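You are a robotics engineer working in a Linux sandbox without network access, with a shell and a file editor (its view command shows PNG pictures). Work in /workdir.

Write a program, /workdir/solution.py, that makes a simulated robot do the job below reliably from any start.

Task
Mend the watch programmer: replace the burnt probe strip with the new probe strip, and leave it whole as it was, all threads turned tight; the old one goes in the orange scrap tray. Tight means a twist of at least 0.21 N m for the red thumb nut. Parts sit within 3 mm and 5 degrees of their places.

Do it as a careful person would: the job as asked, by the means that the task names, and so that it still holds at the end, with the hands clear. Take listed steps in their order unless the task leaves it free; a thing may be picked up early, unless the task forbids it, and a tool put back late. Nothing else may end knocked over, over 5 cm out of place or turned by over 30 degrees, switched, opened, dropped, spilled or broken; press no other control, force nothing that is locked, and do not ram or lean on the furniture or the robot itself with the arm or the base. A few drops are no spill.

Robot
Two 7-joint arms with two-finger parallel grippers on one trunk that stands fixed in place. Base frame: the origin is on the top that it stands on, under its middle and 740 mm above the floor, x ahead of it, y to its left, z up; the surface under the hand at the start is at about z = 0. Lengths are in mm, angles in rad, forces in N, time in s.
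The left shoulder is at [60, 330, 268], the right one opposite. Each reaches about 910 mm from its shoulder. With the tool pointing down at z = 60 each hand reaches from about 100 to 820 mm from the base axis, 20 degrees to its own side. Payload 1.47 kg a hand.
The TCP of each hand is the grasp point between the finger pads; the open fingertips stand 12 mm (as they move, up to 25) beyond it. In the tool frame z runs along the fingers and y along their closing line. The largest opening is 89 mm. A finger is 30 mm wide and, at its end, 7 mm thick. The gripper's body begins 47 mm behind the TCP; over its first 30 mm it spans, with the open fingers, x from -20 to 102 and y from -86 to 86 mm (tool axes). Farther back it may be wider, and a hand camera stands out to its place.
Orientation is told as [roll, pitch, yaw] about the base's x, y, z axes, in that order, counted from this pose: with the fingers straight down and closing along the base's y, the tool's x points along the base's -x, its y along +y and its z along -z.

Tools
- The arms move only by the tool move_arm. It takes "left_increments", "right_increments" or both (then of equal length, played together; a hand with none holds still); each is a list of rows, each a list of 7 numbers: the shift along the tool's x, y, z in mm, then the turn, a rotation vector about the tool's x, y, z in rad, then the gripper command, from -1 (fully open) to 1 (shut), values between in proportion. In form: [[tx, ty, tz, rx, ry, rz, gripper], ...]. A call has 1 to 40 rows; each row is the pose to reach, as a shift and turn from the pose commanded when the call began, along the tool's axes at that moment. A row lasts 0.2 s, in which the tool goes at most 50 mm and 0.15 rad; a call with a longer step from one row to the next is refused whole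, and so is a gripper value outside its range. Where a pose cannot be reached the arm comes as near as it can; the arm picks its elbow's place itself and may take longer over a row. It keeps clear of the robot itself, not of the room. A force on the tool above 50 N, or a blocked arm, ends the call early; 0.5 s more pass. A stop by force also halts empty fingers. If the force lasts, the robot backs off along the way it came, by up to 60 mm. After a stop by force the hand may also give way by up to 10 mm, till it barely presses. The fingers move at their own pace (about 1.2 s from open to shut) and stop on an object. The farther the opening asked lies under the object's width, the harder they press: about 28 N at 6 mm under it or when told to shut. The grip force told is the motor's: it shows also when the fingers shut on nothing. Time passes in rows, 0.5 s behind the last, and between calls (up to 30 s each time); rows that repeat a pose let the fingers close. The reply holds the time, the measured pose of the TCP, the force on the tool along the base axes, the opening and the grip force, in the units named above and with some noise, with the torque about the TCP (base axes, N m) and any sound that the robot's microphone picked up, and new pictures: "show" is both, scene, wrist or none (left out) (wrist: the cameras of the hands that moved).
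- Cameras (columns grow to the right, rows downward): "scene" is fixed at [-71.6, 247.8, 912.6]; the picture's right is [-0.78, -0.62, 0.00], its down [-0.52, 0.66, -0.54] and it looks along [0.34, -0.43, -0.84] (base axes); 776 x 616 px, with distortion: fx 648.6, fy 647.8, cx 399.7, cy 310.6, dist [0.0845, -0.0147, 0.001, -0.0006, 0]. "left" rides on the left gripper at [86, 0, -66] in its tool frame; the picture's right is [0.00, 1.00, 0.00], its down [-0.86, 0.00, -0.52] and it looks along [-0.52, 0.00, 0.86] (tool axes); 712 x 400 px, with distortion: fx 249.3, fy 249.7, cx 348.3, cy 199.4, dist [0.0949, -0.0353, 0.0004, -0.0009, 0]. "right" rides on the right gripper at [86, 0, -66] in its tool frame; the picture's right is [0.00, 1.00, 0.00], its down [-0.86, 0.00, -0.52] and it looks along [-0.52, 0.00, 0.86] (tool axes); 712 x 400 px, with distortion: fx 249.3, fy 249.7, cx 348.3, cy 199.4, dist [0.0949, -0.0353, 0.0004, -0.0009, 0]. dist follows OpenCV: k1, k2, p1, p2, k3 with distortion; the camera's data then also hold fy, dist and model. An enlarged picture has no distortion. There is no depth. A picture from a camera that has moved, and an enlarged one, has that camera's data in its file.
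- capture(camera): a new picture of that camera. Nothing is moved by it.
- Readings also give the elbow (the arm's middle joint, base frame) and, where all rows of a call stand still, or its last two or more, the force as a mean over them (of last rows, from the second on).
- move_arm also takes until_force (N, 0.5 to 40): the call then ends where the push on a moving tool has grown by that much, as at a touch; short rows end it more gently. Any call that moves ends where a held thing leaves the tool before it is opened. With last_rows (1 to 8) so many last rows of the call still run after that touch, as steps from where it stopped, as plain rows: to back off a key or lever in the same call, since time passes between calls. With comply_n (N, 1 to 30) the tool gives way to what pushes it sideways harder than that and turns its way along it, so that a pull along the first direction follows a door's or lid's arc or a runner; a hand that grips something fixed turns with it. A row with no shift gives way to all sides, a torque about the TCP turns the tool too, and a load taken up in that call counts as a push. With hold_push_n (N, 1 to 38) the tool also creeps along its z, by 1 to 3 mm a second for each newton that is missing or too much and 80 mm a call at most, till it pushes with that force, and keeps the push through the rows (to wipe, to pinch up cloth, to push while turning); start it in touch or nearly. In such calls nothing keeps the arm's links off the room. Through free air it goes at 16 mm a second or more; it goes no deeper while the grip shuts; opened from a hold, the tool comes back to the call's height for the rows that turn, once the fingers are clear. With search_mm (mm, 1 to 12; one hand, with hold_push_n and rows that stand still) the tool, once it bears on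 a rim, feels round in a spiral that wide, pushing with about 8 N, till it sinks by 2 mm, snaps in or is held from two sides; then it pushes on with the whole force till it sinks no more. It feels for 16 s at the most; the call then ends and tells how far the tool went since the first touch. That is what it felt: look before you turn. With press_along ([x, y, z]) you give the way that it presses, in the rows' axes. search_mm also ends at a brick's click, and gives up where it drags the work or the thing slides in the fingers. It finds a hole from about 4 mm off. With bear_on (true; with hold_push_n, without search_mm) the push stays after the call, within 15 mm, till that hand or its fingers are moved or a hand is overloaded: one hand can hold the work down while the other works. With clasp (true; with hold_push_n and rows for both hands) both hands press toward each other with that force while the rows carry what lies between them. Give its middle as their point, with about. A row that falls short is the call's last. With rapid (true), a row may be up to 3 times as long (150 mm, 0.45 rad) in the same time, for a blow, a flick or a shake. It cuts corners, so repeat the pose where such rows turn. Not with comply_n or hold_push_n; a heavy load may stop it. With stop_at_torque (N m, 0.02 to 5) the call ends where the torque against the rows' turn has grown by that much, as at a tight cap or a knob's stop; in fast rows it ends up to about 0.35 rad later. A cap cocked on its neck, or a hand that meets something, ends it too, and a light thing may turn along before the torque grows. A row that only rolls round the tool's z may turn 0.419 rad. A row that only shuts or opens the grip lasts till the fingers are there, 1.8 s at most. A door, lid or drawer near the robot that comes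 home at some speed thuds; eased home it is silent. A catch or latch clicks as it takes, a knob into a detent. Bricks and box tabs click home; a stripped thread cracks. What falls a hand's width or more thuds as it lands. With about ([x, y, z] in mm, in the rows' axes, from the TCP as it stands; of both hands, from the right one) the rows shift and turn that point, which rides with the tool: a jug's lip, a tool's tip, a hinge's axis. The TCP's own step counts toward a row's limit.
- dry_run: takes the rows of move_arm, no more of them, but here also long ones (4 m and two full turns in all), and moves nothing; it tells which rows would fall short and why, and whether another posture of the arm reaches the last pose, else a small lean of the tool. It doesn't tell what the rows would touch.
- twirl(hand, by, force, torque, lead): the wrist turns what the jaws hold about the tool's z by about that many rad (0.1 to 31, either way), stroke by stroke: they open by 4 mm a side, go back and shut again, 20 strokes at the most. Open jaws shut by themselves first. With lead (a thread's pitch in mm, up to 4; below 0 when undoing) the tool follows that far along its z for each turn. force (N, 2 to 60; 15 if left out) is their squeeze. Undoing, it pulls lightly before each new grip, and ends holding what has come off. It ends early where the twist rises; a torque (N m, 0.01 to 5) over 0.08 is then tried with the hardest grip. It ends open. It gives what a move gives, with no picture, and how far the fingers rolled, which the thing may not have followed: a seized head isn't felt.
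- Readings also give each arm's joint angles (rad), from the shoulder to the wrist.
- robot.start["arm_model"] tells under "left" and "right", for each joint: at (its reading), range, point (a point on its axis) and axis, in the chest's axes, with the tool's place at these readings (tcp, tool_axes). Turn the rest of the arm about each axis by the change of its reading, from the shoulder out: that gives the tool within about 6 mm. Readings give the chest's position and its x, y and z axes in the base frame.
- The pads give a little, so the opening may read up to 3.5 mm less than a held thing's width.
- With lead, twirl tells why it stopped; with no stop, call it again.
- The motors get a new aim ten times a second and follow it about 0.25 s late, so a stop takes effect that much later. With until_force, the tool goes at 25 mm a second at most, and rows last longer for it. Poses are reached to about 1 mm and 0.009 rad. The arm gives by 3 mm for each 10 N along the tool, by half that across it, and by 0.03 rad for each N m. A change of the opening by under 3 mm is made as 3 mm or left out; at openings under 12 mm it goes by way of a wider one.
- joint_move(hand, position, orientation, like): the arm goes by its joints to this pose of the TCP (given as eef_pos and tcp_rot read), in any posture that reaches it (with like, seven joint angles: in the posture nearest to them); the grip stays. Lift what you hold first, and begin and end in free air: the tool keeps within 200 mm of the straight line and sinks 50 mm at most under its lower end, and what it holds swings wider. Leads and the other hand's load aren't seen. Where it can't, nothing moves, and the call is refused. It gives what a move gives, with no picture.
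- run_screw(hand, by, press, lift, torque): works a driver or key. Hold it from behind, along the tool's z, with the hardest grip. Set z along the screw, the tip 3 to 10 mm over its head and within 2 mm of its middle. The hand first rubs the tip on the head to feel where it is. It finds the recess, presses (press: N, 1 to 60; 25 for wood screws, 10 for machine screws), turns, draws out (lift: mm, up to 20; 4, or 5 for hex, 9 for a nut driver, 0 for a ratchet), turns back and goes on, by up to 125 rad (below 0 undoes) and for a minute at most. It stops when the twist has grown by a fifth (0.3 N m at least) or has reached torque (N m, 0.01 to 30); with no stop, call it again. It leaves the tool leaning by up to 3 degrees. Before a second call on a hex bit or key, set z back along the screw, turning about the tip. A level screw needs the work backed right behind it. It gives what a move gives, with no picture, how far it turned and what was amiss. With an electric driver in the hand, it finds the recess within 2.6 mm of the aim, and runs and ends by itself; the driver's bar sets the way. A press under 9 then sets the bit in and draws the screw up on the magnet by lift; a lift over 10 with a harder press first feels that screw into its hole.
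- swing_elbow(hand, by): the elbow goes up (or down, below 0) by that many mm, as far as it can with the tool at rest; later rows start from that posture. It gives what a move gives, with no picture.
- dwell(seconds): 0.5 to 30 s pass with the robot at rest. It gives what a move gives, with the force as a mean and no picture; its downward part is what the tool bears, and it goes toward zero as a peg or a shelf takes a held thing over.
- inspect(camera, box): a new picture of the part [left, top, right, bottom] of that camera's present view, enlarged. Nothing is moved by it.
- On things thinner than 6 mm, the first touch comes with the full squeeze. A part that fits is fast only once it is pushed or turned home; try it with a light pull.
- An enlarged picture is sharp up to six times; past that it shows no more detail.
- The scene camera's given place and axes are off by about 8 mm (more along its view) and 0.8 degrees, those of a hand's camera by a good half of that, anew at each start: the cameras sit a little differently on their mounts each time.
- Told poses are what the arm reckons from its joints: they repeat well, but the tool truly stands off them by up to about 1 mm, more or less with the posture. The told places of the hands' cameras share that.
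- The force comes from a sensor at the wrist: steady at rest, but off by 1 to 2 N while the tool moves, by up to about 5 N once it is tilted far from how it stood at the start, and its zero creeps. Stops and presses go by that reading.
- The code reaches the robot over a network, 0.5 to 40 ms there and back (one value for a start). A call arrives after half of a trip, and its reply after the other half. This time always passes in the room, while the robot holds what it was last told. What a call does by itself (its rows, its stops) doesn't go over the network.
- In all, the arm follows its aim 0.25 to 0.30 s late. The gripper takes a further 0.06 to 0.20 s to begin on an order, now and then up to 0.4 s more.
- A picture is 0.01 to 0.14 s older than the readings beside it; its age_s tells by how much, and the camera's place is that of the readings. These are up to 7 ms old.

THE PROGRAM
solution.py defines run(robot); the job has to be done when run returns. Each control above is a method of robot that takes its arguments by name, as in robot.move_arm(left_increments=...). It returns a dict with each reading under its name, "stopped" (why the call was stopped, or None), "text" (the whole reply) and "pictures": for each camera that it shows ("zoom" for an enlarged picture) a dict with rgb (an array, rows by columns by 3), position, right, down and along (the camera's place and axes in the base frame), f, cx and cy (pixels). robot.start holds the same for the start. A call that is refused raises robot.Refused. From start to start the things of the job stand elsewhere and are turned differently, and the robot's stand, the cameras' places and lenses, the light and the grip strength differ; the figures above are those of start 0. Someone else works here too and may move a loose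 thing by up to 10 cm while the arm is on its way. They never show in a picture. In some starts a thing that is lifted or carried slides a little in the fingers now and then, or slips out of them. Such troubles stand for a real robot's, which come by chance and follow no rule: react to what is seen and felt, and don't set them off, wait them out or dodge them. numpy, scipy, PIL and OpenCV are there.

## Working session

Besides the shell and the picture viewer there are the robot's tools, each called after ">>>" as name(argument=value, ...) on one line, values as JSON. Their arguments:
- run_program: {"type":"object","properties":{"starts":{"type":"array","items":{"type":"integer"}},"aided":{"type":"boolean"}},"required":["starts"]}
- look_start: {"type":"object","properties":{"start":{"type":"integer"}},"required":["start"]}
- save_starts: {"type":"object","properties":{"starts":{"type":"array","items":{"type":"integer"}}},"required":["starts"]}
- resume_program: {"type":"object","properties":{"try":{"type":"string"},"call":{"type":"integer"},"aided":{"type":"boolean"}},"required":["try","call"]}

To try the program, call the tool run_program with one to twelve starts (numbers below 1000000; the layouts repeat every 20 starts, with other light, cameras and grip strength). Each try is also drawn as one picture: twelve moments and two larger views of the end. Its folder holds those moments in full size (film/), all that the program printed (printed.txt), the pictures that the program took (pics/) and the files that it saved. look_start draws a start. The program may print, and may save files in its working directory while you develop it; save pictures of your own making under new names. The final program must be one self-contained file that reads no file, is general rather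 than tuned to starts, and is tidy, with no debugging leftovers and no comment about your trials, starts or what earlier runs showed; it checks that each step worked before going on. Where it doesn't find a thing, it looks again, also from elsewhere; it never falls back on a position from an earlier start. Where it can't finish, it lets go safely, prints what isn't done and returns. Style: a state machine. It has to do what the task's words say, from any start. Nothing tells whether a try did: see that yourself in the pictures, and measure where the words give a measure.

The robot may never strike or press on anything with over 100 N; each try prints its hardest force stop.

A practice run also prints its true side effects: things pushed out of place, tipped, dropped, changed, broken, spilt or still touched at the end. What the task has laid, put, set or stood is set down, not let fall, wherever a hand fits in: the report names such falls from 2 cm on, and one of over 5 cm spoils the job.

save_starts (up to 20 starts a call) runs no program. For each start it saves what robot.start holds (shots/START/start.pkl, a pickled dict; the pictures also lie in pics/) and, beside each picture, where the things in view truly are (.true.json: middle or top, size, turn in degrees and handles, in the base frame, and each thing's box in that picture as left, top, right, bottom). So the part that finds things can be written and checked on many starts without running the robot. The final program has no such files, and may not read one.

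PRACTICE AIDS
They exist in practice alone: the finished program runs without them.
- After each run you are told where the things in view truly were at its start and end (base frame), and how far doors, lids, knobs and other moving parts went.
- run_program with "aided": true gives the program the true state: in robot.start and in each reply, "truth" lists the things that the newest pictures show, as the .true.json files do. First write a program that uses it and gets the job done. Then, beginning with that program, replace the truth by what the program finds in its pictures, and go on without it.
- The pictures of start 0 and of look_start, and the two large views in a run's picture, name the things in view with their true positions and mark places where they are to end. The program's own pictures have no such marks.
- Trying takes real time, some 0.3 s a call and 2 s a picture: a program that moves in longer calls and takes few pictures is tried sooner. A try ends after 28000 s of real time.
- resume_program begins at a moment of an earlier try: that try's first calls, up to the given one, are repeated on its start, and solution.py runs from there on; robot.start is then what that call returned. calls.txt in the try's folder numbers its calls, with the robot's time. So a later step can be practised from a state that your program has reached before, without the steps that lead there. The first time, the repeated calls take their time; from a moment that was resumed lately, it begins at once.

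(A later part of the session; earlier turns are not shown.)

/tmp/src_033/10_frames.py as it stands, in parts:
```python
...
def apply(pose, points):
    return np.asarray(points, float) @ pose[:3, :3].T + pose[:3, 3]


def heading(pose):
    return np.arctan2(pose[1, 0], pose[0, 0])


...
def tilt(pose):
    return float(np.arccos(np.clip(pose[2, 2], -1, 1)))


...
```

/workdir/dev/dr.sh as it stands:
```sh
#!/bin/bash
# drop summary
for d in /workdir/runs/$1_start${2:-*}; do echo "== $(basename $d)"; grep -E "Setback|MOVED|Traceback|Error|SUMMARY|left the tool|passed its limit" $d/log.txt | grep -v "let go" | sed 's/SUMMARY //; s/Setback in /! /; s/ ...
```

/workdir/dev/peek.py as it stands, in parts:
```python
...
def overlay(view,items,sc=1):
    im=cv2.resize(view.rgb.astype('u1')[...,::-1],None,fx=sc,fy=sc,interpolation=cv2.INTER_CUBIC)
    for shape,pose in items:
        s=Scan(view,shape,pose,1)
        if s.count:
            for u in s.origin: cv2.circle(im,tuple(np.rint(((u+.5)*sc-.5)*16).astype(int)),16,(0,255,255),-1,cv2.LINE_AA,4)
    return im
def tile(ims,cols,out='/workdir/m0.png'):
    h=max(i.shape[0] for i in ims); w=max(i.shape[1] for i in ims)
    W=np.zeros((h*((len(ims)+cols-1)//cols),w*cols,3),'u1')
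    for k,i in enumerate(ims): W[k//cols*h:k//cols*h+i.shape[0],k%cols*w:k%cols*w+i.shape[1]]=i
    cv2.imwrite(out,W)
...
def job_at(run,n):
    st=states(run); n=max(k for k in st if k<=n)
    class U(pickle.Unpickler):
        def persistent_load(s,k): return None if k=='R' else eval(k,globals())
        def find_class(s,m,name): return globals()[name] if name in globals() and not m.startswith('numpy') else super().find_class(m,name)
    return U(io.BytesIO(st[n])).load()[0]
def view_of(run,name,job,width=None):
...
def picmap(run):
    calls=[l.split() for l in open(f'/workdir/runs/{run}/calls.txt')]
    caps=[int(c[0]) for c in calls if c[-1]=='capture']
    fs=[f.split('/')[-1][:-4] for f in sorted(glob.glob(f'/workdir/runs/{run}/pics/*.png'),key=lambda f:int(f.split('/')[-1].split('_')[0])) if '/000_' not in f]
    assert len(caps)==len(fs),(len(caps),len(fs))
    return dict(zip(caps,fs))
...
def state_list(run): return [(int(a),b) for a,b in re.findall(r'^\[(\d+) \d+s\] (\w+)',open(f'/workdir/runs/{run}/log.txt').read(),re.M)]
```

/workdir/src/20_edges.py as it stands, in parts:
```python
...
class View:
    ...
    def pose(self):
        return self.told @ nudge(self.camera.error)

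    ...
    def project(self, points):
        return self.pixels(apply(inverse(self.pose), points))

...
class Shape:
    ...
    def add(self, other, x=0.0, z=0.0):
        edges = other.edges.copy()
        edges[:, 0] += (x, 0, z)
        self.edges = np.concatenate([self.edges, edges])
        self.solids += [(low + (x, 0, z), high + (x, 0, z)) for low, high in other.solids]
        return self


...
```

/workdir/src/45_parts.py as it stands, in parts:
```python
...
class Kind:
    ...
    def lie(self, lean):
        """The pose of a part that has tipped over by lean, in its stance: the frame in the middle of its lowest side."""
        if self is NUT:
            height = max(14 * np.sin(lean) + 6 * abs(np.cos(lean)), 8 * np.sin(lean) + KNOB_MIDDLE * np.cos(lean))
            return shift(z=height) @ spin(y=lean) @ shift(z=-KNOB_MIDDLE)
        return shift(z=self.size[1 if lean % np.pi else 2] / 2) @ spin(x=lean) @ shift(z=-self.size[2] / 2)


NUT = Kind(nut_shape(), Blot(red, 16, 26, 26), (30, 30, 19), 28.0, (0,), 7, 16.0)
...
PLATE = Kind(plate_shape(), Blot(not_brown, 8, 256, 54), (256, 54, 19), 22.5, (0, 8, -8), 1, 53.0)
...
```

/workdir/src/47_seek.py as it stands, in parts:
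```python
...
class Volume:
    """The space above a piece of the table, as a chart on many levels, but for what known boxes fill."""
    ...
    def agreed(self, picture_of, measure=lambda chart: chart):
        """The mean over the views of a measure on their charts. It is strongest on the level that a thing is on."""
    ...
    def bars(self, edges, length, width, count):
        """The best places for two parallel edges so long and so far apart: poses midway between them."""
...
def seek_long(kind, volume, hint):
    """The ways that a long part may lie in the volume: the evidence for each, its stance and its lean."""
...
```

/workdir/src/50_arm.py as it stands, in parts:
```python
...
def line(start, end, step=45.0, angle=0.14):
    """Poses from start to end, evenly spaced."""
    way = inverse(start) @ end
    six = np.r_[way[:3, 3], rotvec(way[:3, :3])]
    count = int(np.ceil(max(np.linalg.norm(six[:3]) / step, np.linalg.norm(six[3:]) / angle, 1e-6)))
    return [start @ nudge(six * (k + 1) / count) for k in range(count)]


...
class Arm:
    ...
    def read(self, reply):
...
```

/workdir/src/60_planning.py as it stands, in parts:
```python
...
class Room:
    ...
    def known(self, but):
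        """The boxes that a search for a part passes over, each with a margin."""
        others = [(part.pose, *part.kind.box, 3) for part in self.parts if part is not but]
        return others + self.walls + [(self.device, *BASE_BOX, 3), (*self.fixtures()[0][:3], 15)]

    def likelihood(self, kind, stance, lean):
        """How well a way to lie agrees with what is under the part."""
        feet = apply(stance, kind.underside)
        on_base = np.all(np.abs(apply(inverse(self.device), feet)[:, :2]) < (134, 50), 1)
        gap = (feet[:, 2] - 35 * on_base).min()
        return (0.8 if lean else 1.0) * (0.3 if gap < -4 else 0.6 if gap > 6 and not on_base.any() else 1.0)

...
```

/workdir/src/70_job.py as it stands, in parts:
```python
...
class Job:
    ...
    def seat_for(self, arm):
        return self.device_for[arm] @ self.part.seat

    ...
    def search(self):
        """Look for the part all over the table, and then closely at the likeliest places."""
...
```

```bash
cd /workdir; ls runs/035_start4 runs/035_start4/film; cat runs/035_start4/printed.txt | head; for s in 033_start1 033_start16 033_start17 035_start4; do echo "== $s"; grep -A14 "left the tool" runs/$s/log.txt | cut -c1-170 | head -30; done
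```

```text
runs/035_start4:
calls.txt
film
film.png
log.txt
pics
printed.txt
solution.py
states.pkl

runs/035_start4/film:
00_0s.png
01_29s.png
02_75s.png
03_123s.png
04_180s.png
05_265s.png
06_370s.png
07_531s.png
08_737s.png
09_871s.png
10_1026s.png
11_1139s.png
SUMMARY calls 574 clock 1139 left []
== 033_start1
   !! 173 stopped in row 20 (right hand): the held thing left the tool; the commanded pose is now the measured one
Setback in CARRY: it slipped out of the right hand
[173 345s] RECOVER  
[175 347s] FIND  
SUMMARY fell nest plate from [ 274. -380.  192.] to TABLE {'centre': [253.0, -391.0, 36.0], 'yaw': 180.0, 'tilt': 14, 'foot_top_z': [0.0, 71.0]}
SUMMARY calls 183 clock 366 left ['nest plate on the table']
== 033_start16
   !! 264 stopped in row 5 (left hand): the held thing left the tool; the commanded pose is now the measured one
Setback in CARRY: it slipped out of the left hand
[264 467s] RECOVER  
[266 470s] FIND  
SUMMARY fell nest plate from [315. 243.  46.] to SEAT {'centre': [320.0, 294.0, 6.0], 'yaw': -3.0, 'tilt': 0, 'foot_top_z': [0.0, 12.0]}
SUMMARY calls 274 clock 488 left ['nest plate on the programmer']
== 033_start17
   !! 169 stopped in row 7 (left hand): the held thing left the tool; the commanded pose is now the measured one
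Setback in LIFT: it slipped out of the left hand
[169 333s] RECOVER  
[171 336s] FIND  
SUMMARY fell nest plate from [330.  46.  77.] to TABLE {'centre': [330.0, 45.0, 53.0], 'yaw': -90.0, 'tilt': 0, 'foot_top_z': [47.0, 59.0]}
SUMMARY calls 179 clock 352 left ['nest plate on the table']
== 035_start4
   !! 252 stopped in row 2 (left hand): the held thing left the tool; the commanded pose is now the measured one
Setback in ENTER: it slipped out of the left hand
[252 474s] RECOVER  
[254 476s] FIND  
   fit 0.78 [-0.5  0.4  0.5] [2 0 1] at [229.9 -54.9  47.5]
   fit 0.78 [ 0.2 -0.5 -0.1] [-2 15  4] at [229.9 -54.8  47.5]
   fit 0.84 [ 0.5  0.5 -1.3] [  2 -16  -4] at [229.9 -54.8  55.4]
   fit 0.43 [-0.2 -0.1  0.5] [-2  7 -2] at [229.5 -53.8  49.6]
   fit 0.42 [-0.4  0.5 -0.1] [ 5 -3  3] at [229.9 -54.7  55.7]
   fit 0.44 [ 0.5 -0.9  0.1] [-24  -2   1] at [230.3 -55.6  48.4]
   fit 0.42 [ 0.3  0.4 -0.2] [-6 12 -2] at [229.8 -55.1  55. ]
   fit 0.32 [-2.6 -2.  -0.1] [15  2 -3] at [254.5 -72.9  22.3]
   fit 0.35 [-3.   0.7  0.7] [-24  17 -18] at [254.2 -77.9  26.9]
   fit 0.35 [ 3.2 -1.4  0.5] [43 -3  2] at [256.  -62.6  31.7]
   fit 0.28 [ 3.6 -2.8 -0.4] [27 -1 13] at [254.7 -53.5  25.5]
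```

```bash
cd /workdir; dev/dr.sh 035 8; grep -n "SIGHT nest" -A40 runs/035_start8/log.txt | cut -c1-190 | head -80; ls shots | head -30
```

```text
== 035_start8
drop clamp bar to TABLE row 2 of 20 foot [-34 38 115]
exam True TABLE lean 0 tilt 0.00 [372 28 9] ([372, 29, 9], 0)
modules out [[73, -7, 15, 6]]
calls 190 clock 417 left ['nest plate on the table']
86:[167 356s] SIGHT nest plate right tool [0. 0.] roll 0.6 -> TABLE [ 128. -104.] -90 roll 0.3
87-   fit 0.78 [-0.  -0.2 -0. ] [0 0 5] at [279.5  -4.8  47. ]
88-   off [[-113.0, -0.7, -0.0], [113.0, 0.4, 0.0]]
89-[172 396s] GRASP  
90-   fit 0.76 [ 0.  -0.3 -0. ] [0 0 0] at [279.2  -4.8  47. ]
91-   fit 0.76 [-0.  -0.1 -0. ] [0 0 2] at [279.7  -4.8  47. ]
92-   seen 0.82 [-0.44 -0.   -0.05]
93-[179 402s] LIFT  
94-   share 0.84 of 0.82
95-   hold d [ 0.1 -0.   0.1] [ 0 -4 -1] | true-est [0.3 0.8 0.6] span 11 est tilt 6
96-[181 405s] CARRY  
97-   share 0.81 of 0.82
98-   hold d [-0.  0. -0.] [0 2 1] | true-est [ 0.8 -0.2  0.3] span 12 est tilt 3
99-[183 408s] LOWER  
100-   down [-0.1 -0.1  0.9] [ 0.   0.5 -2.5] [-0.11 -0.01  0.02]
101-[187 414s] RELEASE  
102-[189 417s] VERIFY  
103-   fit 0.82 [-0.1 -0.  -0. ] [0 0 4] at [ 128.  -103.9   -0. ]
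104-SUMMARY modules out [[73.0, -7.0, 15.0, 6]]
105-SUMMARY calls 190 clock 417 left ['nest plate on the table']
0
1
10
11
12
13
14
15
16
17
18
19
2
3
4
5
6
7
8
9
```

```bash
cd /workdir; cat > /tmp/a.py <<'E'
exec(open('/workdir/dev/peek.py').read())
run='035_start8'; m=picmap(run); print([(c,f) for c,f in m.items() if c>165])
ims=[cv2.imread(f'/workdir/runs/{run}/pics/{f}.png') for c,f in m.items() if c>165]
tile(ims,2)
E
python3 /tmp/a.py
```

```text
[(167, '202_left'), (172, '208_right'), (176, '212_right'), (179, '215_right'), (181, '217_right'), (183, '220_right'), (190, '227_right')]
```

View /workdir/m0.png

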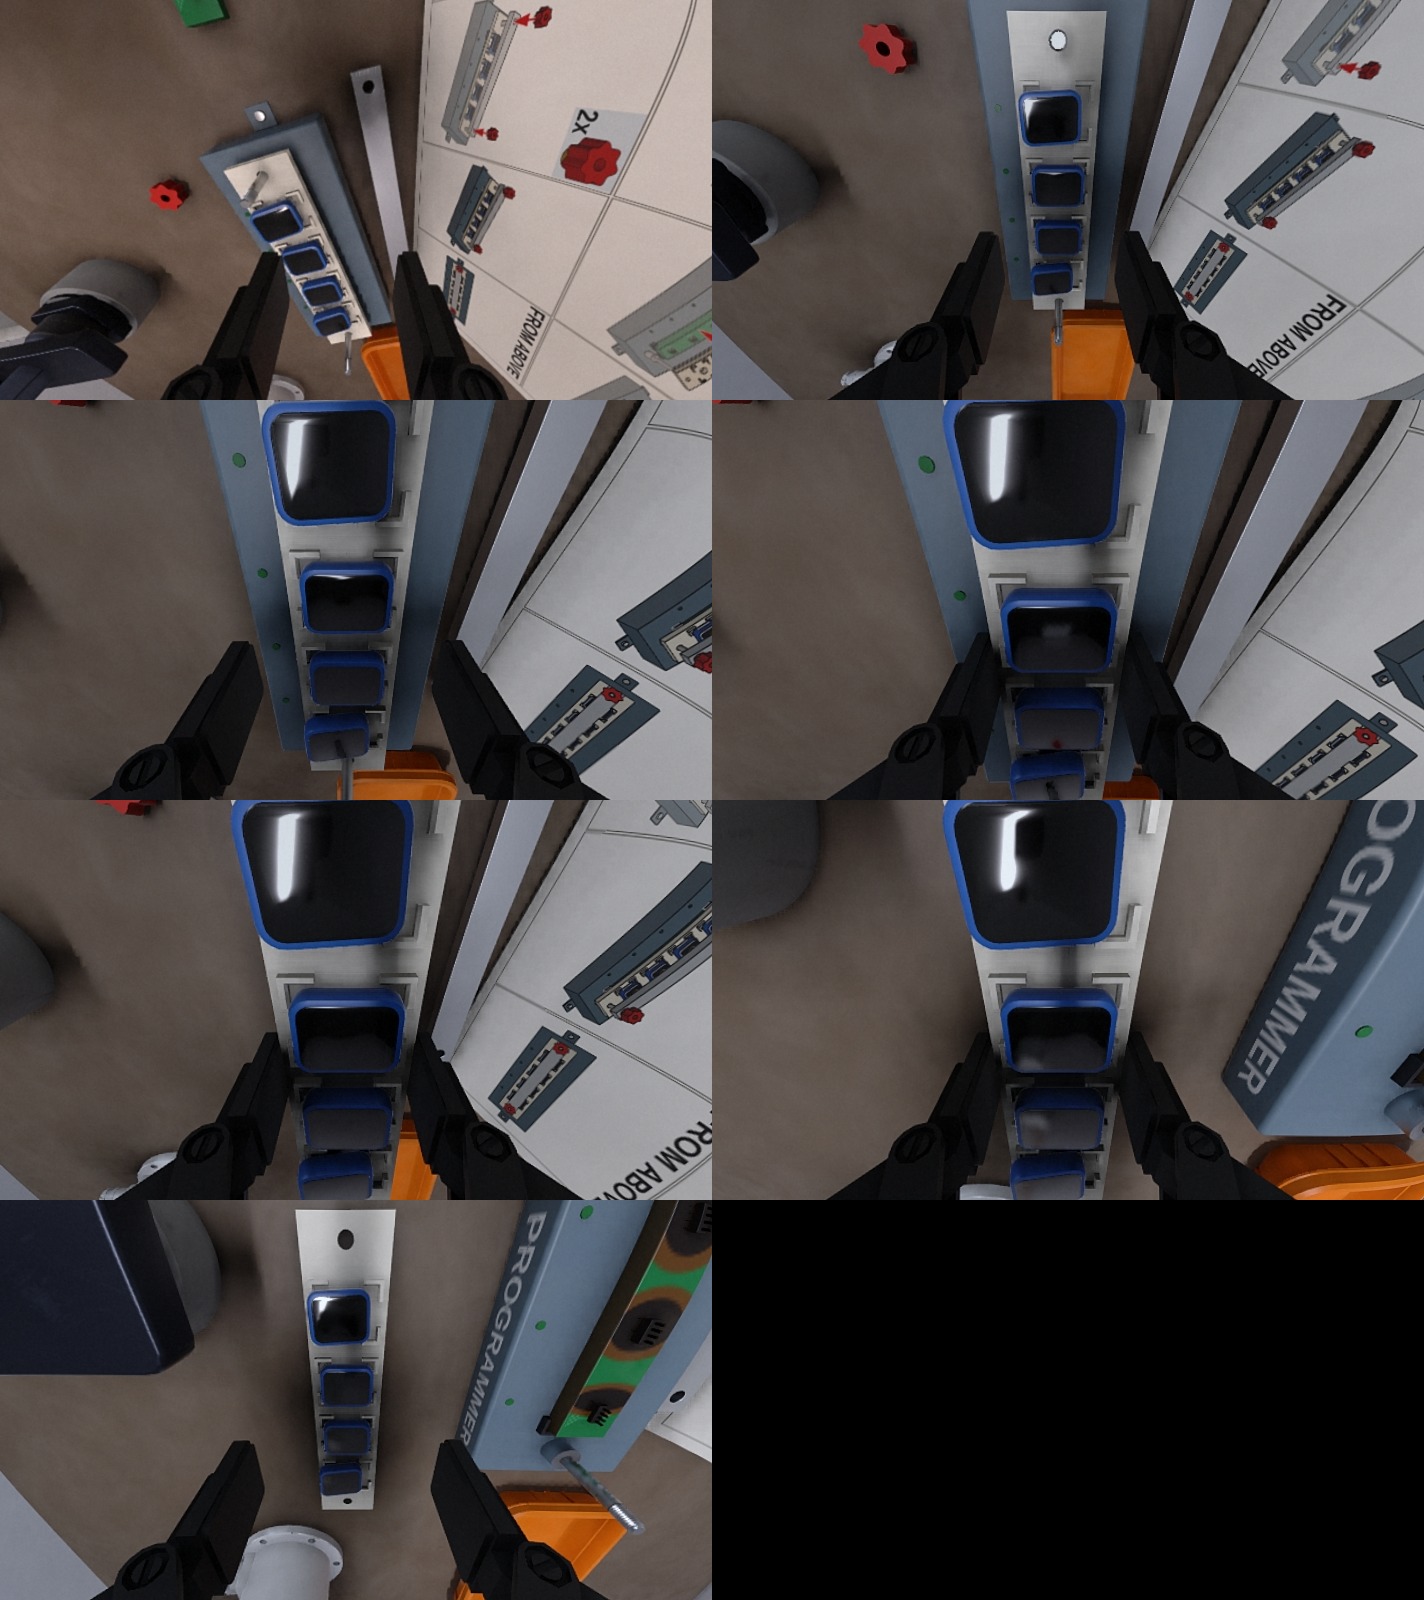

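```bash
cd /workdir; dev/dr.sh 035 6 30; dev/dr.sh 035 7 30; for s in 6 7; do grep -n -A3 "drop burnt" runs/035_start$s/log.txt | cut -c1-150; done
```

```text
== 035_start6
drop left nut to TABLE row 32 of 40 foot [-217 -33 32]
exam True None lean 0.6 tilt 0.00 [196 157 12] ([196, 158, 12], 42)
exam True TABLE lean 0 tilt 0.00 [194 169 10] ([194, 170, 10], 0)
drop burnt strip to TRAY row 5 of 21 foot [48 86 48]
exam True None lean 3.1 tilt 0.00 [355 8 10] ([315, -93, 38], 14)
exam True None lean 0 tilt 0.38 [ 279 -377 23] ([315, -93, 38], 14)
! PLAN: no hand can take the burnt strip to its place
exam True None lean 0 tilt 0.34 [ 279 -377 23] ([315, -93, 38], 14)
! PLAN: no hand can take the burnt strip to its place
exam False None lean 0 tilt 0.34 [ 279 -377 23] ([315, -93, 38], 14)
exam False None lean 3.1 tilt 0.14 [ 277 -309 29] ([315, -93, 38], 14)
exam True None lean 3.1 tilt 0.36 [ 286 -377 25] ([315, -93, 38], 14)
! PLAN: no hand can take the burnt strip to its place
exam False None lean 3.1 tilt 0.36 [ 286 -377 25] ([315, -93, 38], 14)
exam False None lean -1.6 tilt 0.40 [ 266 -311 23] ([315, -93, 38], 14)
exam True None lean 0 tilt 0.33 [ 284 -377 32] ([315, -93, 38], 14)
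 !! 389 stopped in row 1 (right hand): the held thing left the tool; the commanded pose is now the measur
! PICK_UP: it slipped out of the right hand
exam True None lean -1.6 tilt 0.00 [ 227 -347 19] ([315, -93, 38], 14)
! PLAN: no hand can take the burnt strip to its place
exam True None lean 0 tilt 0.17 [ 272 -386 30] ([315, -93, 38], 14)
! LOWER: the burnt strip stops short of its place
 !! MOVED 426 orange scrap tray [280, -375, 17] [170, -456, 18]
! LOWER: the burnt strip stops short of its place
 !! MOVED 431 orange scrap tray [169, -456, 17] [236, -500, 17]
! CARRY: stopped in row 13 (right hand): the arm was blocked (forearm on something outside); the commande
 !! MOVED 433 orange scrap tray [236, -500, 17] [247, -502, 36]
! CARRY: stopped in row 4 (right hand): the arm was blocked (forearm on something outside); the commanded
 !! MOVED 437 orange scrap tray [248, -502, 37] [238, -501, 17]
calls 440 clock 1251 left ['burnt strip in the scrap tray']
== 035_start7
drop left nut to TABLE row 25 of 41 foot [-277 -34 30]
exam True None lean 3.1 tilt 0.00 [273 159 10] ([273, 159, 10], 180)
exam True None lean 1.6 tilt 0.00 [417 310 14] ([417, 310, 14], 90)
exam True TABLE lean 0 tilt 0.00 [415 314 10] ([415, 313, 10], 0)
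drop burnt strip to TRAY row 15 of 21 foot [239 146 115]
exam False None lean 0 tilt 0.00 [ 430 -404 135] ([399, -394, 15], 90)
exam True None lean 0 tilt 0.14 [197 94 14] ([399, -394, 15], 90)
exam True TRAY lean 3.1 tilt 0.00 [ 331 -474 14] ([399, -394, 15], 90)
! SIGHT: the new strip isn't where it was
      2 exam False TABLE lean 0 tilt 0.00 [288 64 10] ([330, -474, 14], 0)
exam True TRAY lean 0 tilt 0.00 [ 331 -474 14] ([330, -474, 14], 0)
drop nest plate to SEAT row 4 of 20 foot [-255 56 24]
exam True TABLE lean 0 tilt 0.00 [336 110 10] ([335, 110, 6], 0)
drop right nut to SEAT row 5 of 18 foot [300 -50 36]
exam True None lean 1.6 tilt 0.00 [ 203 -455 14] ([203, -456, 14], 90)
exam True None lean 1.6 tilt 0.00 [ 193 -553 14] ([192, -552, 14], 90)
! LOWER: the right arm falls short
      4 ! LOWER: the right nut stops short of its place
exam True TABLE lean 0 tilt 0.00 [ 131 -567 10] ([130, -567, 10], 0)
calls 772 clock 1592 left []
114:SUMMARY drop burnt probe strip to TRAY row 5 of 21 foot [48. 86. 48.]
115-Setback in CARRY: let go
116-[223 462s] RECOVER  
117-[225 465s] FIND  
141:SUMMARY drop burnt probe strip to TRAY row 15 of 21 foot [239. 146. 115.]
142-Setback in CARRY: let go
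143-[243 505s] RECOVER  
144-[245 507s] FIND  
```

```bash
cd /workdir; grep -H "MOVED" runs/02*/log.txt runs/03[0-4]*/log.txt | cut -c1-140; grep -H "isn't where it was\|no longer under" runs/02*/log.txt runs/03*/log.txt | cut -c1-120; cat > /tmp/a.py <<'E'
exec(open('/workdir/dev/peek.py').read())
ims=[]
for run,c0 in (('035_start6',225),('035_start7',245)):
    m=picmap(run); cs=[c for c in m if c>c0][:4]; print(cs)
    ims+=[cv2.imread(f'/workdir/runs/{run}/pics/{m[c]}.png') for c in cs]
tile(ims,2)
E
python3 /tmp/a.py
```

```text
runs/028_start11/log.txt:Setback in GRASP: the new probe strip is no longer under the hand
runs/031_start3/log.txt:Setback in GRASP: the clamp bar is no longer under the hand
runs/035_start4/log.txt:Setback in GRASP: the clamp bar is no longer under the hand
runs/035_start7/log.txt:Setback in SIGHT: the new probe strip isn't where it was
[227, 229, 231, 233]
[248, 250, 252, 254]
```

View /workdir/m0.png

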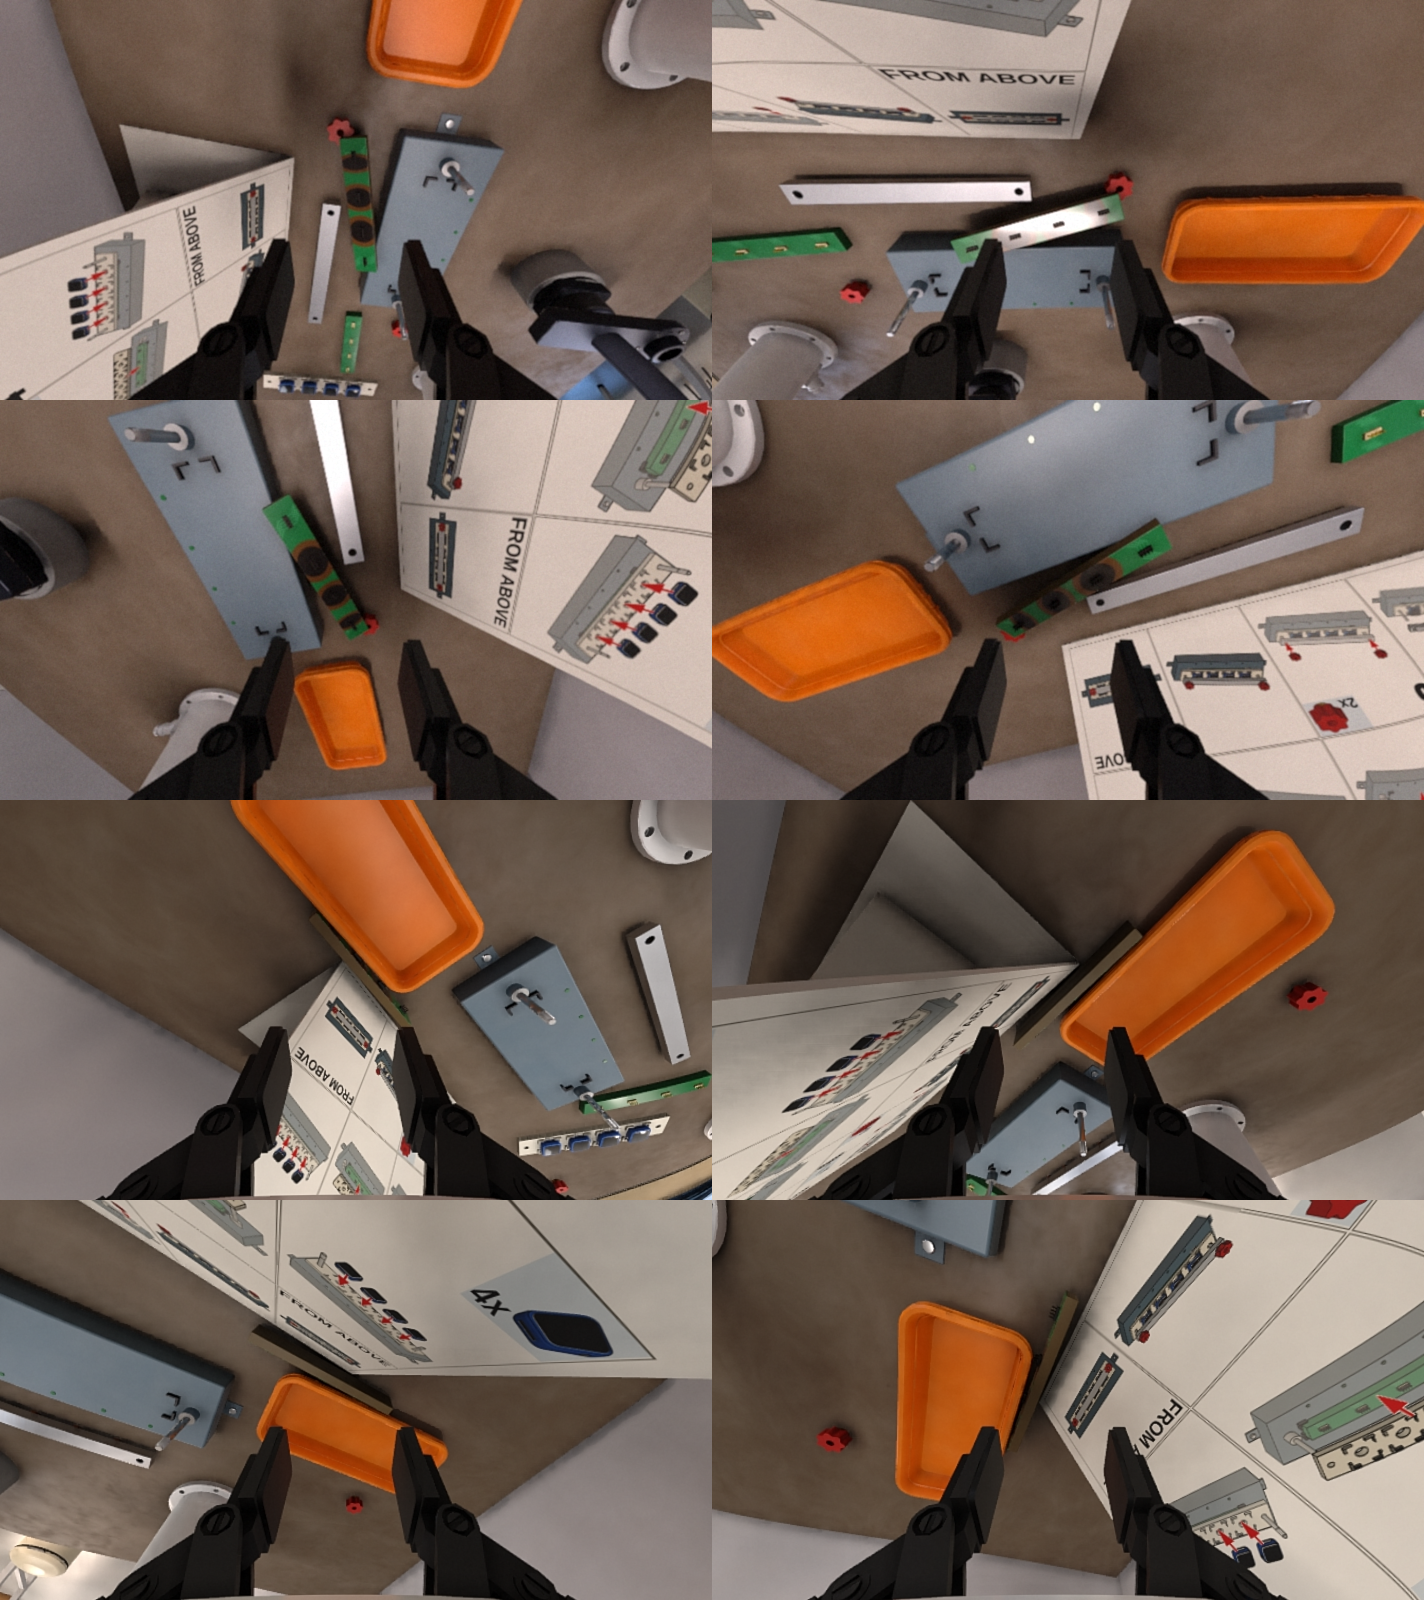

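```bash
cd /workdir; cat dev/tseek.py | head -60; grep -H "SUMMARY exam\|SUMMARY fell" runs/03[3-5]*/log.txt | grep -v "nut" | wc -l; python3 - <<'E'
import json
t=json.load(open('/workdir/shots/0/pics/000_scene.true.json')) if __import__('os').path.exists('/workdir/shots/0/pics/000_scene.true.json') else None
print(json.dumps(t)[:3000])
E
ls shots/0 shots/0/pics
```

```text
exec(open('/workdir/dev/peek.py').read())
import time
def test(run,n=None,show=4,width=None):
    m=picmap(run); n=n or [n for n,s in state_list(run) if s=='FIND'][-1]
    job=job_at(run,n); part=job.part
    views=[view_of(run,m[c],job,job.arm.width) for c in sorted(m) if c>n][:4]
    t=time.time()
    known=[b[:3] for b in job.room.fixtures()[:1]+job.room.things(part,Place.TRAY)]
    pose,lie,share=seek(part.kind,views,part.pose,known,[job.seat_for(job.arm)])
    print(run,part.name,len(views),'%.1fs'%(time.time()-t))
    for ev,p,l,s in sorted(seek.found,key=lambda e:-e[0])[:show]:
        st=p@inverse(l); print('   ev %4.0f share %.2f lean %.1f'%(ev,s,tilt(l)),'stance',st[:3,3].round(1),'yaw %.0f'%np.degrees(heading(st)),'tilt %.2f'%tilt(st),'centre',apply(p,(0,0,part.kind.size[2]/2)).round())
    print('  ',[l.strip()[-110:] for l in open(f'/workdir/runs/{run}/log.txt') if 'SUMMARY fell' in l])
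    return [overlay(v,[(part.kind.shape,pose)]) for v in views]
if __name__=='__main__':
    ims=[]
    for a in sys.argv[1:]: ims+=test(a)[1:2]
    tile(ims,2)
97
{"time_s": 0.0, "things": [{"name": "new probe strip", "centre": [305.0, 151.0, 10.0], "size": [190.0, 30.0, 20.0], "yaw": -171.0, "tilt": 0, "foot_top_z": [0.0, 20.0], "box": [166, 436, 292, 521]}, {"name": "nest plate", "centre": [230.0, -105.0, 53.0], "size": [256.0, 54.0, 12.0], "yaw": -90.0, "tilt": 0, "foot_top_z": [47.0, 58.0], "box": [312, 296, 448, 438]}, {"name": "clamp bar", "centre": [230.0, -105.0, 75.0], "size": [256.0, 24.0, 18.0], "yaw": -90.0, "tilt": 0, "foot_top_z": [66.0, 84.0], "box": [318, 298, 442, 424]}, {"name": "blue watch module", "centre": [230.0, -30.0, 60.0], "size": [33.0, 39.0, 11.0], "yaw": -90.0, "tilt": 0, "foot_top_z": [55.0, 66.0], "box": [347, 390, 367, 411]}, {"name": "blue watch module", "centre": [230.0, -80.0, 60.0], "size": [33.0, 39.0, 11.0], "yaw": -90.0, "tilt": 0, "foot_top_z": [55.0, 66.0], "box": [370, 366, 388, 385]}, {"name": "blue watch module", "centre": [230.0, -130.0, 60.0], "size": [33.0, 39.0, 11.0], "yaw": -90.0, "tilt": 0, "foot_top_z": [55.0, 66.0], "box": [391, 343, 409, 362]}, {"name": "blue watch module", "centre": [230.0, -180.0, 60.0], "size": [33.0, 39.0, 11.0], "yaw": -90.0, "tilt": 0, "foot_top_z": [55.0, 66.0], "box": [411, 320, 429, 339]}, {"name": "red thumb nut", "centre": [230.0, 10.0, 93.0], "size": [30.0, 30.0, 19.0], "yaw": -90.0, "tilt": 0, "foot_top_z": [84.0, 103.0], "box": [319, 393, 342, 418]}, {"name": "red thumb nut", "centre": [230.0, -220.0, 93.0], "size": [30.0, 30.0, 19.0], "yaw": -90.0, "tilt": 0, "foot_top_z": [84.0, 103.0], "box": [421, 285, 441, 306]}, {"name": "orange scrap tray", "top": [280.0, -425.0, 4.0], "size": [226.0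, 86.0], "yaw": -90.0}, {"name": "leaflet", "centre": [497.0, -151.0, 133.0], "size": [420.0, 193.0, 265.0], "yaw": -93.0, "tilt": 0, "foot_top_z": [0.0, 265.0], "box": [154, 68, 402, 390]}, {"name": "orange scrap tray", "centre": [280.0, -425.0, 17.0], "size": [260.0, 120.0, 34.0], "yaw": -90.0, "tilt": 0, "foot_top_z": [0.0, 34.0], "box": [409, 173, 524, 290]}]}
shots/0:
pics
start.pkl

shots/0/pics:
000_left.json
000_left.png
000_left.true.json
000_right.json
000_right.png
000_right.true.json
000_scene.json
000_scene.png
000_scene.true.json
```

```bash
cd /workdir; cat > dev/tseek.py <<'E'
"""Offline test of seek_long on the FIND states of runs: python3 dev/tseek.py RUNGLOB... """
exec(open('/workdir/dev/peek.py').read())
import time, os
def cases(pattern):
    for d in sorted(glob.glob(f'/workdir/runs/{pattern}')):
        run=os.path.basename(d); log=open(d+'/log.txt').read()
        for mt in re.finditer(r'^\[(\d+) \d+s\] FIND.*?\n(.*?)(?=^\[\d+ \d+s\]|\Z)',log,re.M|re.S):
            t=re.search(r"SUMMARY exam .*\(\[(.*?)\], (\d+)\)|SUMMARY fell .*'centre': \[(.*?)\].*'tilt': (\d+)",mt.group(2))
            if t: yield run,int(mt.group(1)),np.array(eval(t.group(1) or t.group(3))),int(t.group(2) or t.group(4))
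def load(run,n):
    m=picmap(run); job=job_at(run,n); nxt=min([c for c,s in state_list(run) if c>n]+[10**6])
    names=[m[c] for c in sorted(m) if n<c<=nxt][:4]
    views=[view_of(run,f,job,[a for a in job.arms if a.side in f][0].width) for f in names]
    job.arm=[a for a in job.arms if a.side in names[0]][0]
    return job,views
def test(run,n,true,ttilt,show=0):
    job=job_at(run,n)
    if job.part.kind is NUT: return
    job,views=load(run,n); part=job.part; room=job.room
    t=time.time()
    volume=Volume(part.pose,views,room.known(part))
    ways=sorted(seek_long(part.kind,volume,job.seat_for(job.arm)),key=lambda w:-w[0]*room.likelihood(part.kind,*w[1:]))
    def desc(w):
        c=apply(w[1]@part.kind.lie(w[2]),(0,0,6 if part.kind is PLATE else part.kind.size[2]/2))
        return c,'ev %4.0f x%.2f lean %4.1f tilt %.2f err %s'%(w[0],room.likelihood(part.kind,*w[1:]),w[2],tilt(w[1]),(c-true).round())
    ok=bool(ways) and np.linalg.norm(desc(ways[0])[0]-true)<7 and abs(np.degrees(tilt(ways[0][1]@part.kind.lie(ways[0][2])))-ttilt)<25
    print('OK ' if ok else 'BAD',run,n,part.name[:9],true.round(),ttilt,'%.0fs'%(time.time()-t),'|',' | '.join(desc(w)[1] for w in ways[:2 if ok else 3]),flush=True)
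    return [overlay(v,[(part.kind.shape,ways[0][1]@part.kind.lie(ways[0][2]))] if ways else []) for v in views]
def job(c): test(*c)
if __name__=='__main__':
    cs=[]; seen=set()
    for a in sys.argv[1:]:
        for c in cases(a):
            key=(c[0],tuple(c[2]))
            if key not in seen and job_at(c[0],c[1]).part.kind is not NUT: seen.add(key); cs.append(c)
    import multiprocessing as mp
    cv2.setNumThreads(1)
    with mp.Pool(2) as p: p.map(job,cs,1)
E
OMP_NUM_THREADS=1 timeout 570 python3 dev/tseek.py '035_*' '033_start1' '033_start16' '033_start17' '034_*' 2>&1 | cut -c1-230
```

```text
BAD 035_start0 205 clamp bar [298. -52.  12.] 90 26s | 
OK  035_start10 153 clamp bar [323. -28.   9.] 0 27s | ev  158 x1.00 lean  0.0 tilt 0.00 err [-1.  0.  1.] | ev  199 x0.48 lean  3.1 tilt 0.00 err [-1.  0.  8.]
OK  035_start2 188 clamp bar [260.  42.   9.] 180 25s | ev  252 x0.80 lean  3.1 tilt 0.01 err [ 1.  0. -0.] | ev  133 x0.80 lean  3.1 tilt 0.03 err [1. 1. 1.]
OK  035_start10 186 nest plat [338.   1.  32.] 168 27s | ev  260 x0.80 lean  3.1 tilt 0.22 err [-1.  1.  1.] | ev  160 x0.60 lean  0.0 tilt 0.22 err [-0.  1.  5.]
OK  035_start3 333 new probe [ 112. -137.   10.] 0 20s | ev  139 x1.00 lean  0.0 tilt 0.01 err [-1.  2.  2.] | ev  159 x0.24 lean  3.1 tilt 0.03 err [-0.  2. -6.]
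OK  035_start3 309 new probe [ 230. -198.   47.] 2 20s | ev  137 x1.00 lean  0.0 tilt 0.03 err [-0.  1.  1.] | ev  115 x1.00 lean  0.0 tilt 0.02 err [-0.  2.  1.]
OK  035_start4 276 clamp bar [341. 293.   9.] 0 22s | ev  152 x1.00 lean  0.0 tilt 0.00 err [-0. -1.  0.] | ev  184 x0.48 lean  3.1 tilt 0.00 err [-0. -1.  7.]
OK  035_start4 254 nest plat [230. -55.  53.] 0 23s | ev  263 x1.00 lean  0.0 tilt 0.00 err [ 1.  1. -1.] | ev  259 x1.00 lean  0.0 tilt 0.00 err [ 1.  1. -1.]
BAD 035_start4 300 clamp bar [227. 191.  22.] 9 23s | ev  187 x0.80 lean  3.1 tilt 0.15 err [-1.  0.  7.] | ev  151 x0.30 lean  0.0 tilt 0.15 err [-1. -1.  0.] | ev   94 x0.30 lean  0.0 tilt 0.15 err [-1. -1.  0.]
OK  035_start4 322 clamp bar [305. 312.   9.] 0 22s | ev  142 x1.00 lean  0.0 tilt 0.00 err [-1. -1.  1.] | ev  170 x0.48 lean  3.1 tilt 0.00 err [-1. -1.  7.]
BAD 035_start6 225 burnt pro [315. -93.  38.] 14 21s | 
OK  035_start5 154 clamp bar [360. 303.  12.] 90 24s | ev  145 x0.80 lean -1.6 tilt 0.00 err [4. 3. 2.] | ev  131 x0.80 lean  1.6 tilt 0.02 err [-1. -0.  2.]
BAD 035_start7 245 burnt pro [ 399. -394.   15.] 90 21s | 
BAD 035_start7 304 new probe [ 330. -474.   14.] 0 21s | 
OK  035_start7 385 nest plat [335. 110.   6.] 0 24s | ev  331 x1.00 lean  0.0 tilt 0.01 err [1. 0. 0.] | ev  268 x0.24 lean  3.1 tilt 0.01 err [ 1.  0. -4.]
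OK  035_start8 159 clamp bar [372.  29.   9.] 0 24s | ev  143 x1.00 lean  0.0 tilt 0.02 err [ 1. -2. -2.] | ev  152 x0.80 lean  3.1 tilt 0.02 err [ 1. -2.  5.]
OK  033_start1 175 nest plat [ 253. -391.   36.] 14 23s | ev  163 x1.00 lean  0.0 tilt 0.23 err [-2.  1.  3.] | ev  184 x0.24 lean  3.1 tilt 0.24 err [-1.  1. -1.]
OK  033_start16 266 nest plat [320. 294.   6.] 0 23s | ev  352 x1.00 lean  0.0 tilt 0.01 err [ 1.  0. -0.] | ev  144 x1.00 lean  0.0 tilt 0.05 err [ 1. -2.  4.]
OK  033_start17 171 nest plat [330.  45.  53.] 0 22s | ev  307 x1.00 lean  0.0 tilt 0.00 err [ 1. -0.  1.] | ev  297 x1.00 lean  0.0 tilt 0.00 err [ 1. -0.  1.]
multiprocessing.pool.RemoteTraceback: 
"""
Traceback (most recent call last):
  File "/workdir/dev/tseek.py", line 29, in job
    def job(c): test(*c)
                ~~~~^^^^
  File "/workdir/dev/tseek.py", line 19, in test
    job,views=load(run,n); part=job.part; room=job.room
              ~~~~^^^^^^^
  File "/workdir/dev/tseek.py", line 14, in load
    job.arm=[a for a in job.arms if a.side in names[0]][0]
                                              ~~~~~^^^
IndexError: list index out of range
"""

The above exception was the direct cause of the following exception:

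Traceback (most recent call last):
  File "/workdir/dev/tseek.py", line 38, in <module>
    with mp.Pool(2) as p: p.map(job,cs,1)
                          ~~~~~^^^^^^^^^^
IndexError: list index out of range
```

```bash
cd /workdir; cat > /tmp/a.py <<'E'
import sys; sys.argv=['x']
exec(open('/workdir/dev/tseek.py').read().split("if __name__")[0])
ims=[]
for run,n in (('035_start6',225),('035_start7',245),('035_start0',205)):
    job,views=load(run,n); part=job.part; kind=part.kind; print(run,len(views),part.pose[:3,3])
    volume=Volume(part.pose,views,job.room.known(part))
    edges=volume.agreed(lambda v:v.smooth,edge_field)
    low, high = kind.shape.solids[0]; _, width, thickness = high - low
    faces=[]
    for across in (width,thickness):
        for f in volume.bars(edges,kind.size[0],across,6):
            print('  ',round(across),f[:3,3].round(),round(np.degrees(heading(f))),round(tilt(f),2)); faces.append(f)
    im=views[0].rgb.astype('u1')[...,::-1].copy()
    for k,f in enumerate(faces):
        p=views[0].project(apply(f,[(-kind.size[0]/2,0,0),(kind.size[0]/2,0,0)])).astype(int)
        cv2.line(im,tuple(p[0].tolist()),tuple(p[1].tolist()),(0,255,255) if k<6 else (255,0,255),1)
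    ims.append(im)
    e=np.abs(edges).max(2); ims.append(cv2.cvtColor(cv2.resize((e[::-1,::-1]*255).clip(0,255).astype('u1'),(400,400)),cv2.COLOR_GRAY2BGR))
tile(ims,2)
E
python3 /tmp/a.py
```

```text
035_start6 4 [ 334.76 -118.22   47.9 ]
   29 [353.  10.  24.] 89 0.0
   29 [384.  -5.  64.] 91 0.05
   29 [418. -12.  76.] 86 0.05
   29 [351.   9.  60.] 88 0.05
   29 [379.  12.  56.] 93 0.1
   29 [381.   1.  56.] 89 0.05
   11 [384.  24.  44.] 88 0.0
   11 [380.  23.  36.] 86 0.1
   11 [416. -63. 132.] 89 0.05
   11 [392.   7.  60.] 95 0.2
   11 [398.   5.  72.] 93 0.15
   11 [378.  22.  44.] 84 0.0
035_start7 4 [ 430.23 -404.19  125.04]
   29 [ 385. -467.   12.] 89 0.0
   29 [ 401. -451.   48.] 89 0.05
   29 [ 404. -425.   52.] 86 0.1
   29 [ 395. -447.   36.] 83 0.25
   29 [ 396. -473.   36.] 86 0.15
   29 [ 392. -446.   28.] 81 0.3
   11 [ 390. -475.   12.] 89 0.0
   11 [ 391. -467.   20.] 89 0.15
   11 [ 389. -450.   32.] 88 0.0
   11 [ 389. -458.   28.] 88 0.1
   11 [ 389. -459.   16.] 89 0.1
   11 [ 390. -444.   32.] 91 0.15
035_start0 4 [326.6  -41.34  37.03]
   23 [ 275. -106.   40.] 91 0.0
   23 [ 275. -106.   48.] 91 0.1
   23 [280. -87.  56.] 88 0.15
   23 [ 278. -100.   52.] 93 0.1
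   23 [ 283. -104.   64.] 88 0.2
   23 [ 284. -102.   72.] 96 0.3
   11 [296. -49.  24.] 89 0.0
   11 [296. -49.  28.] 89 0.1
   11 [296. -49.  36.] 89 0.15
   11 [296. -49.  32.] 89 0.15
   11 [296. -42.  32.] 91 0.25
   11 [298. -42.  44.] 91 0.3
```

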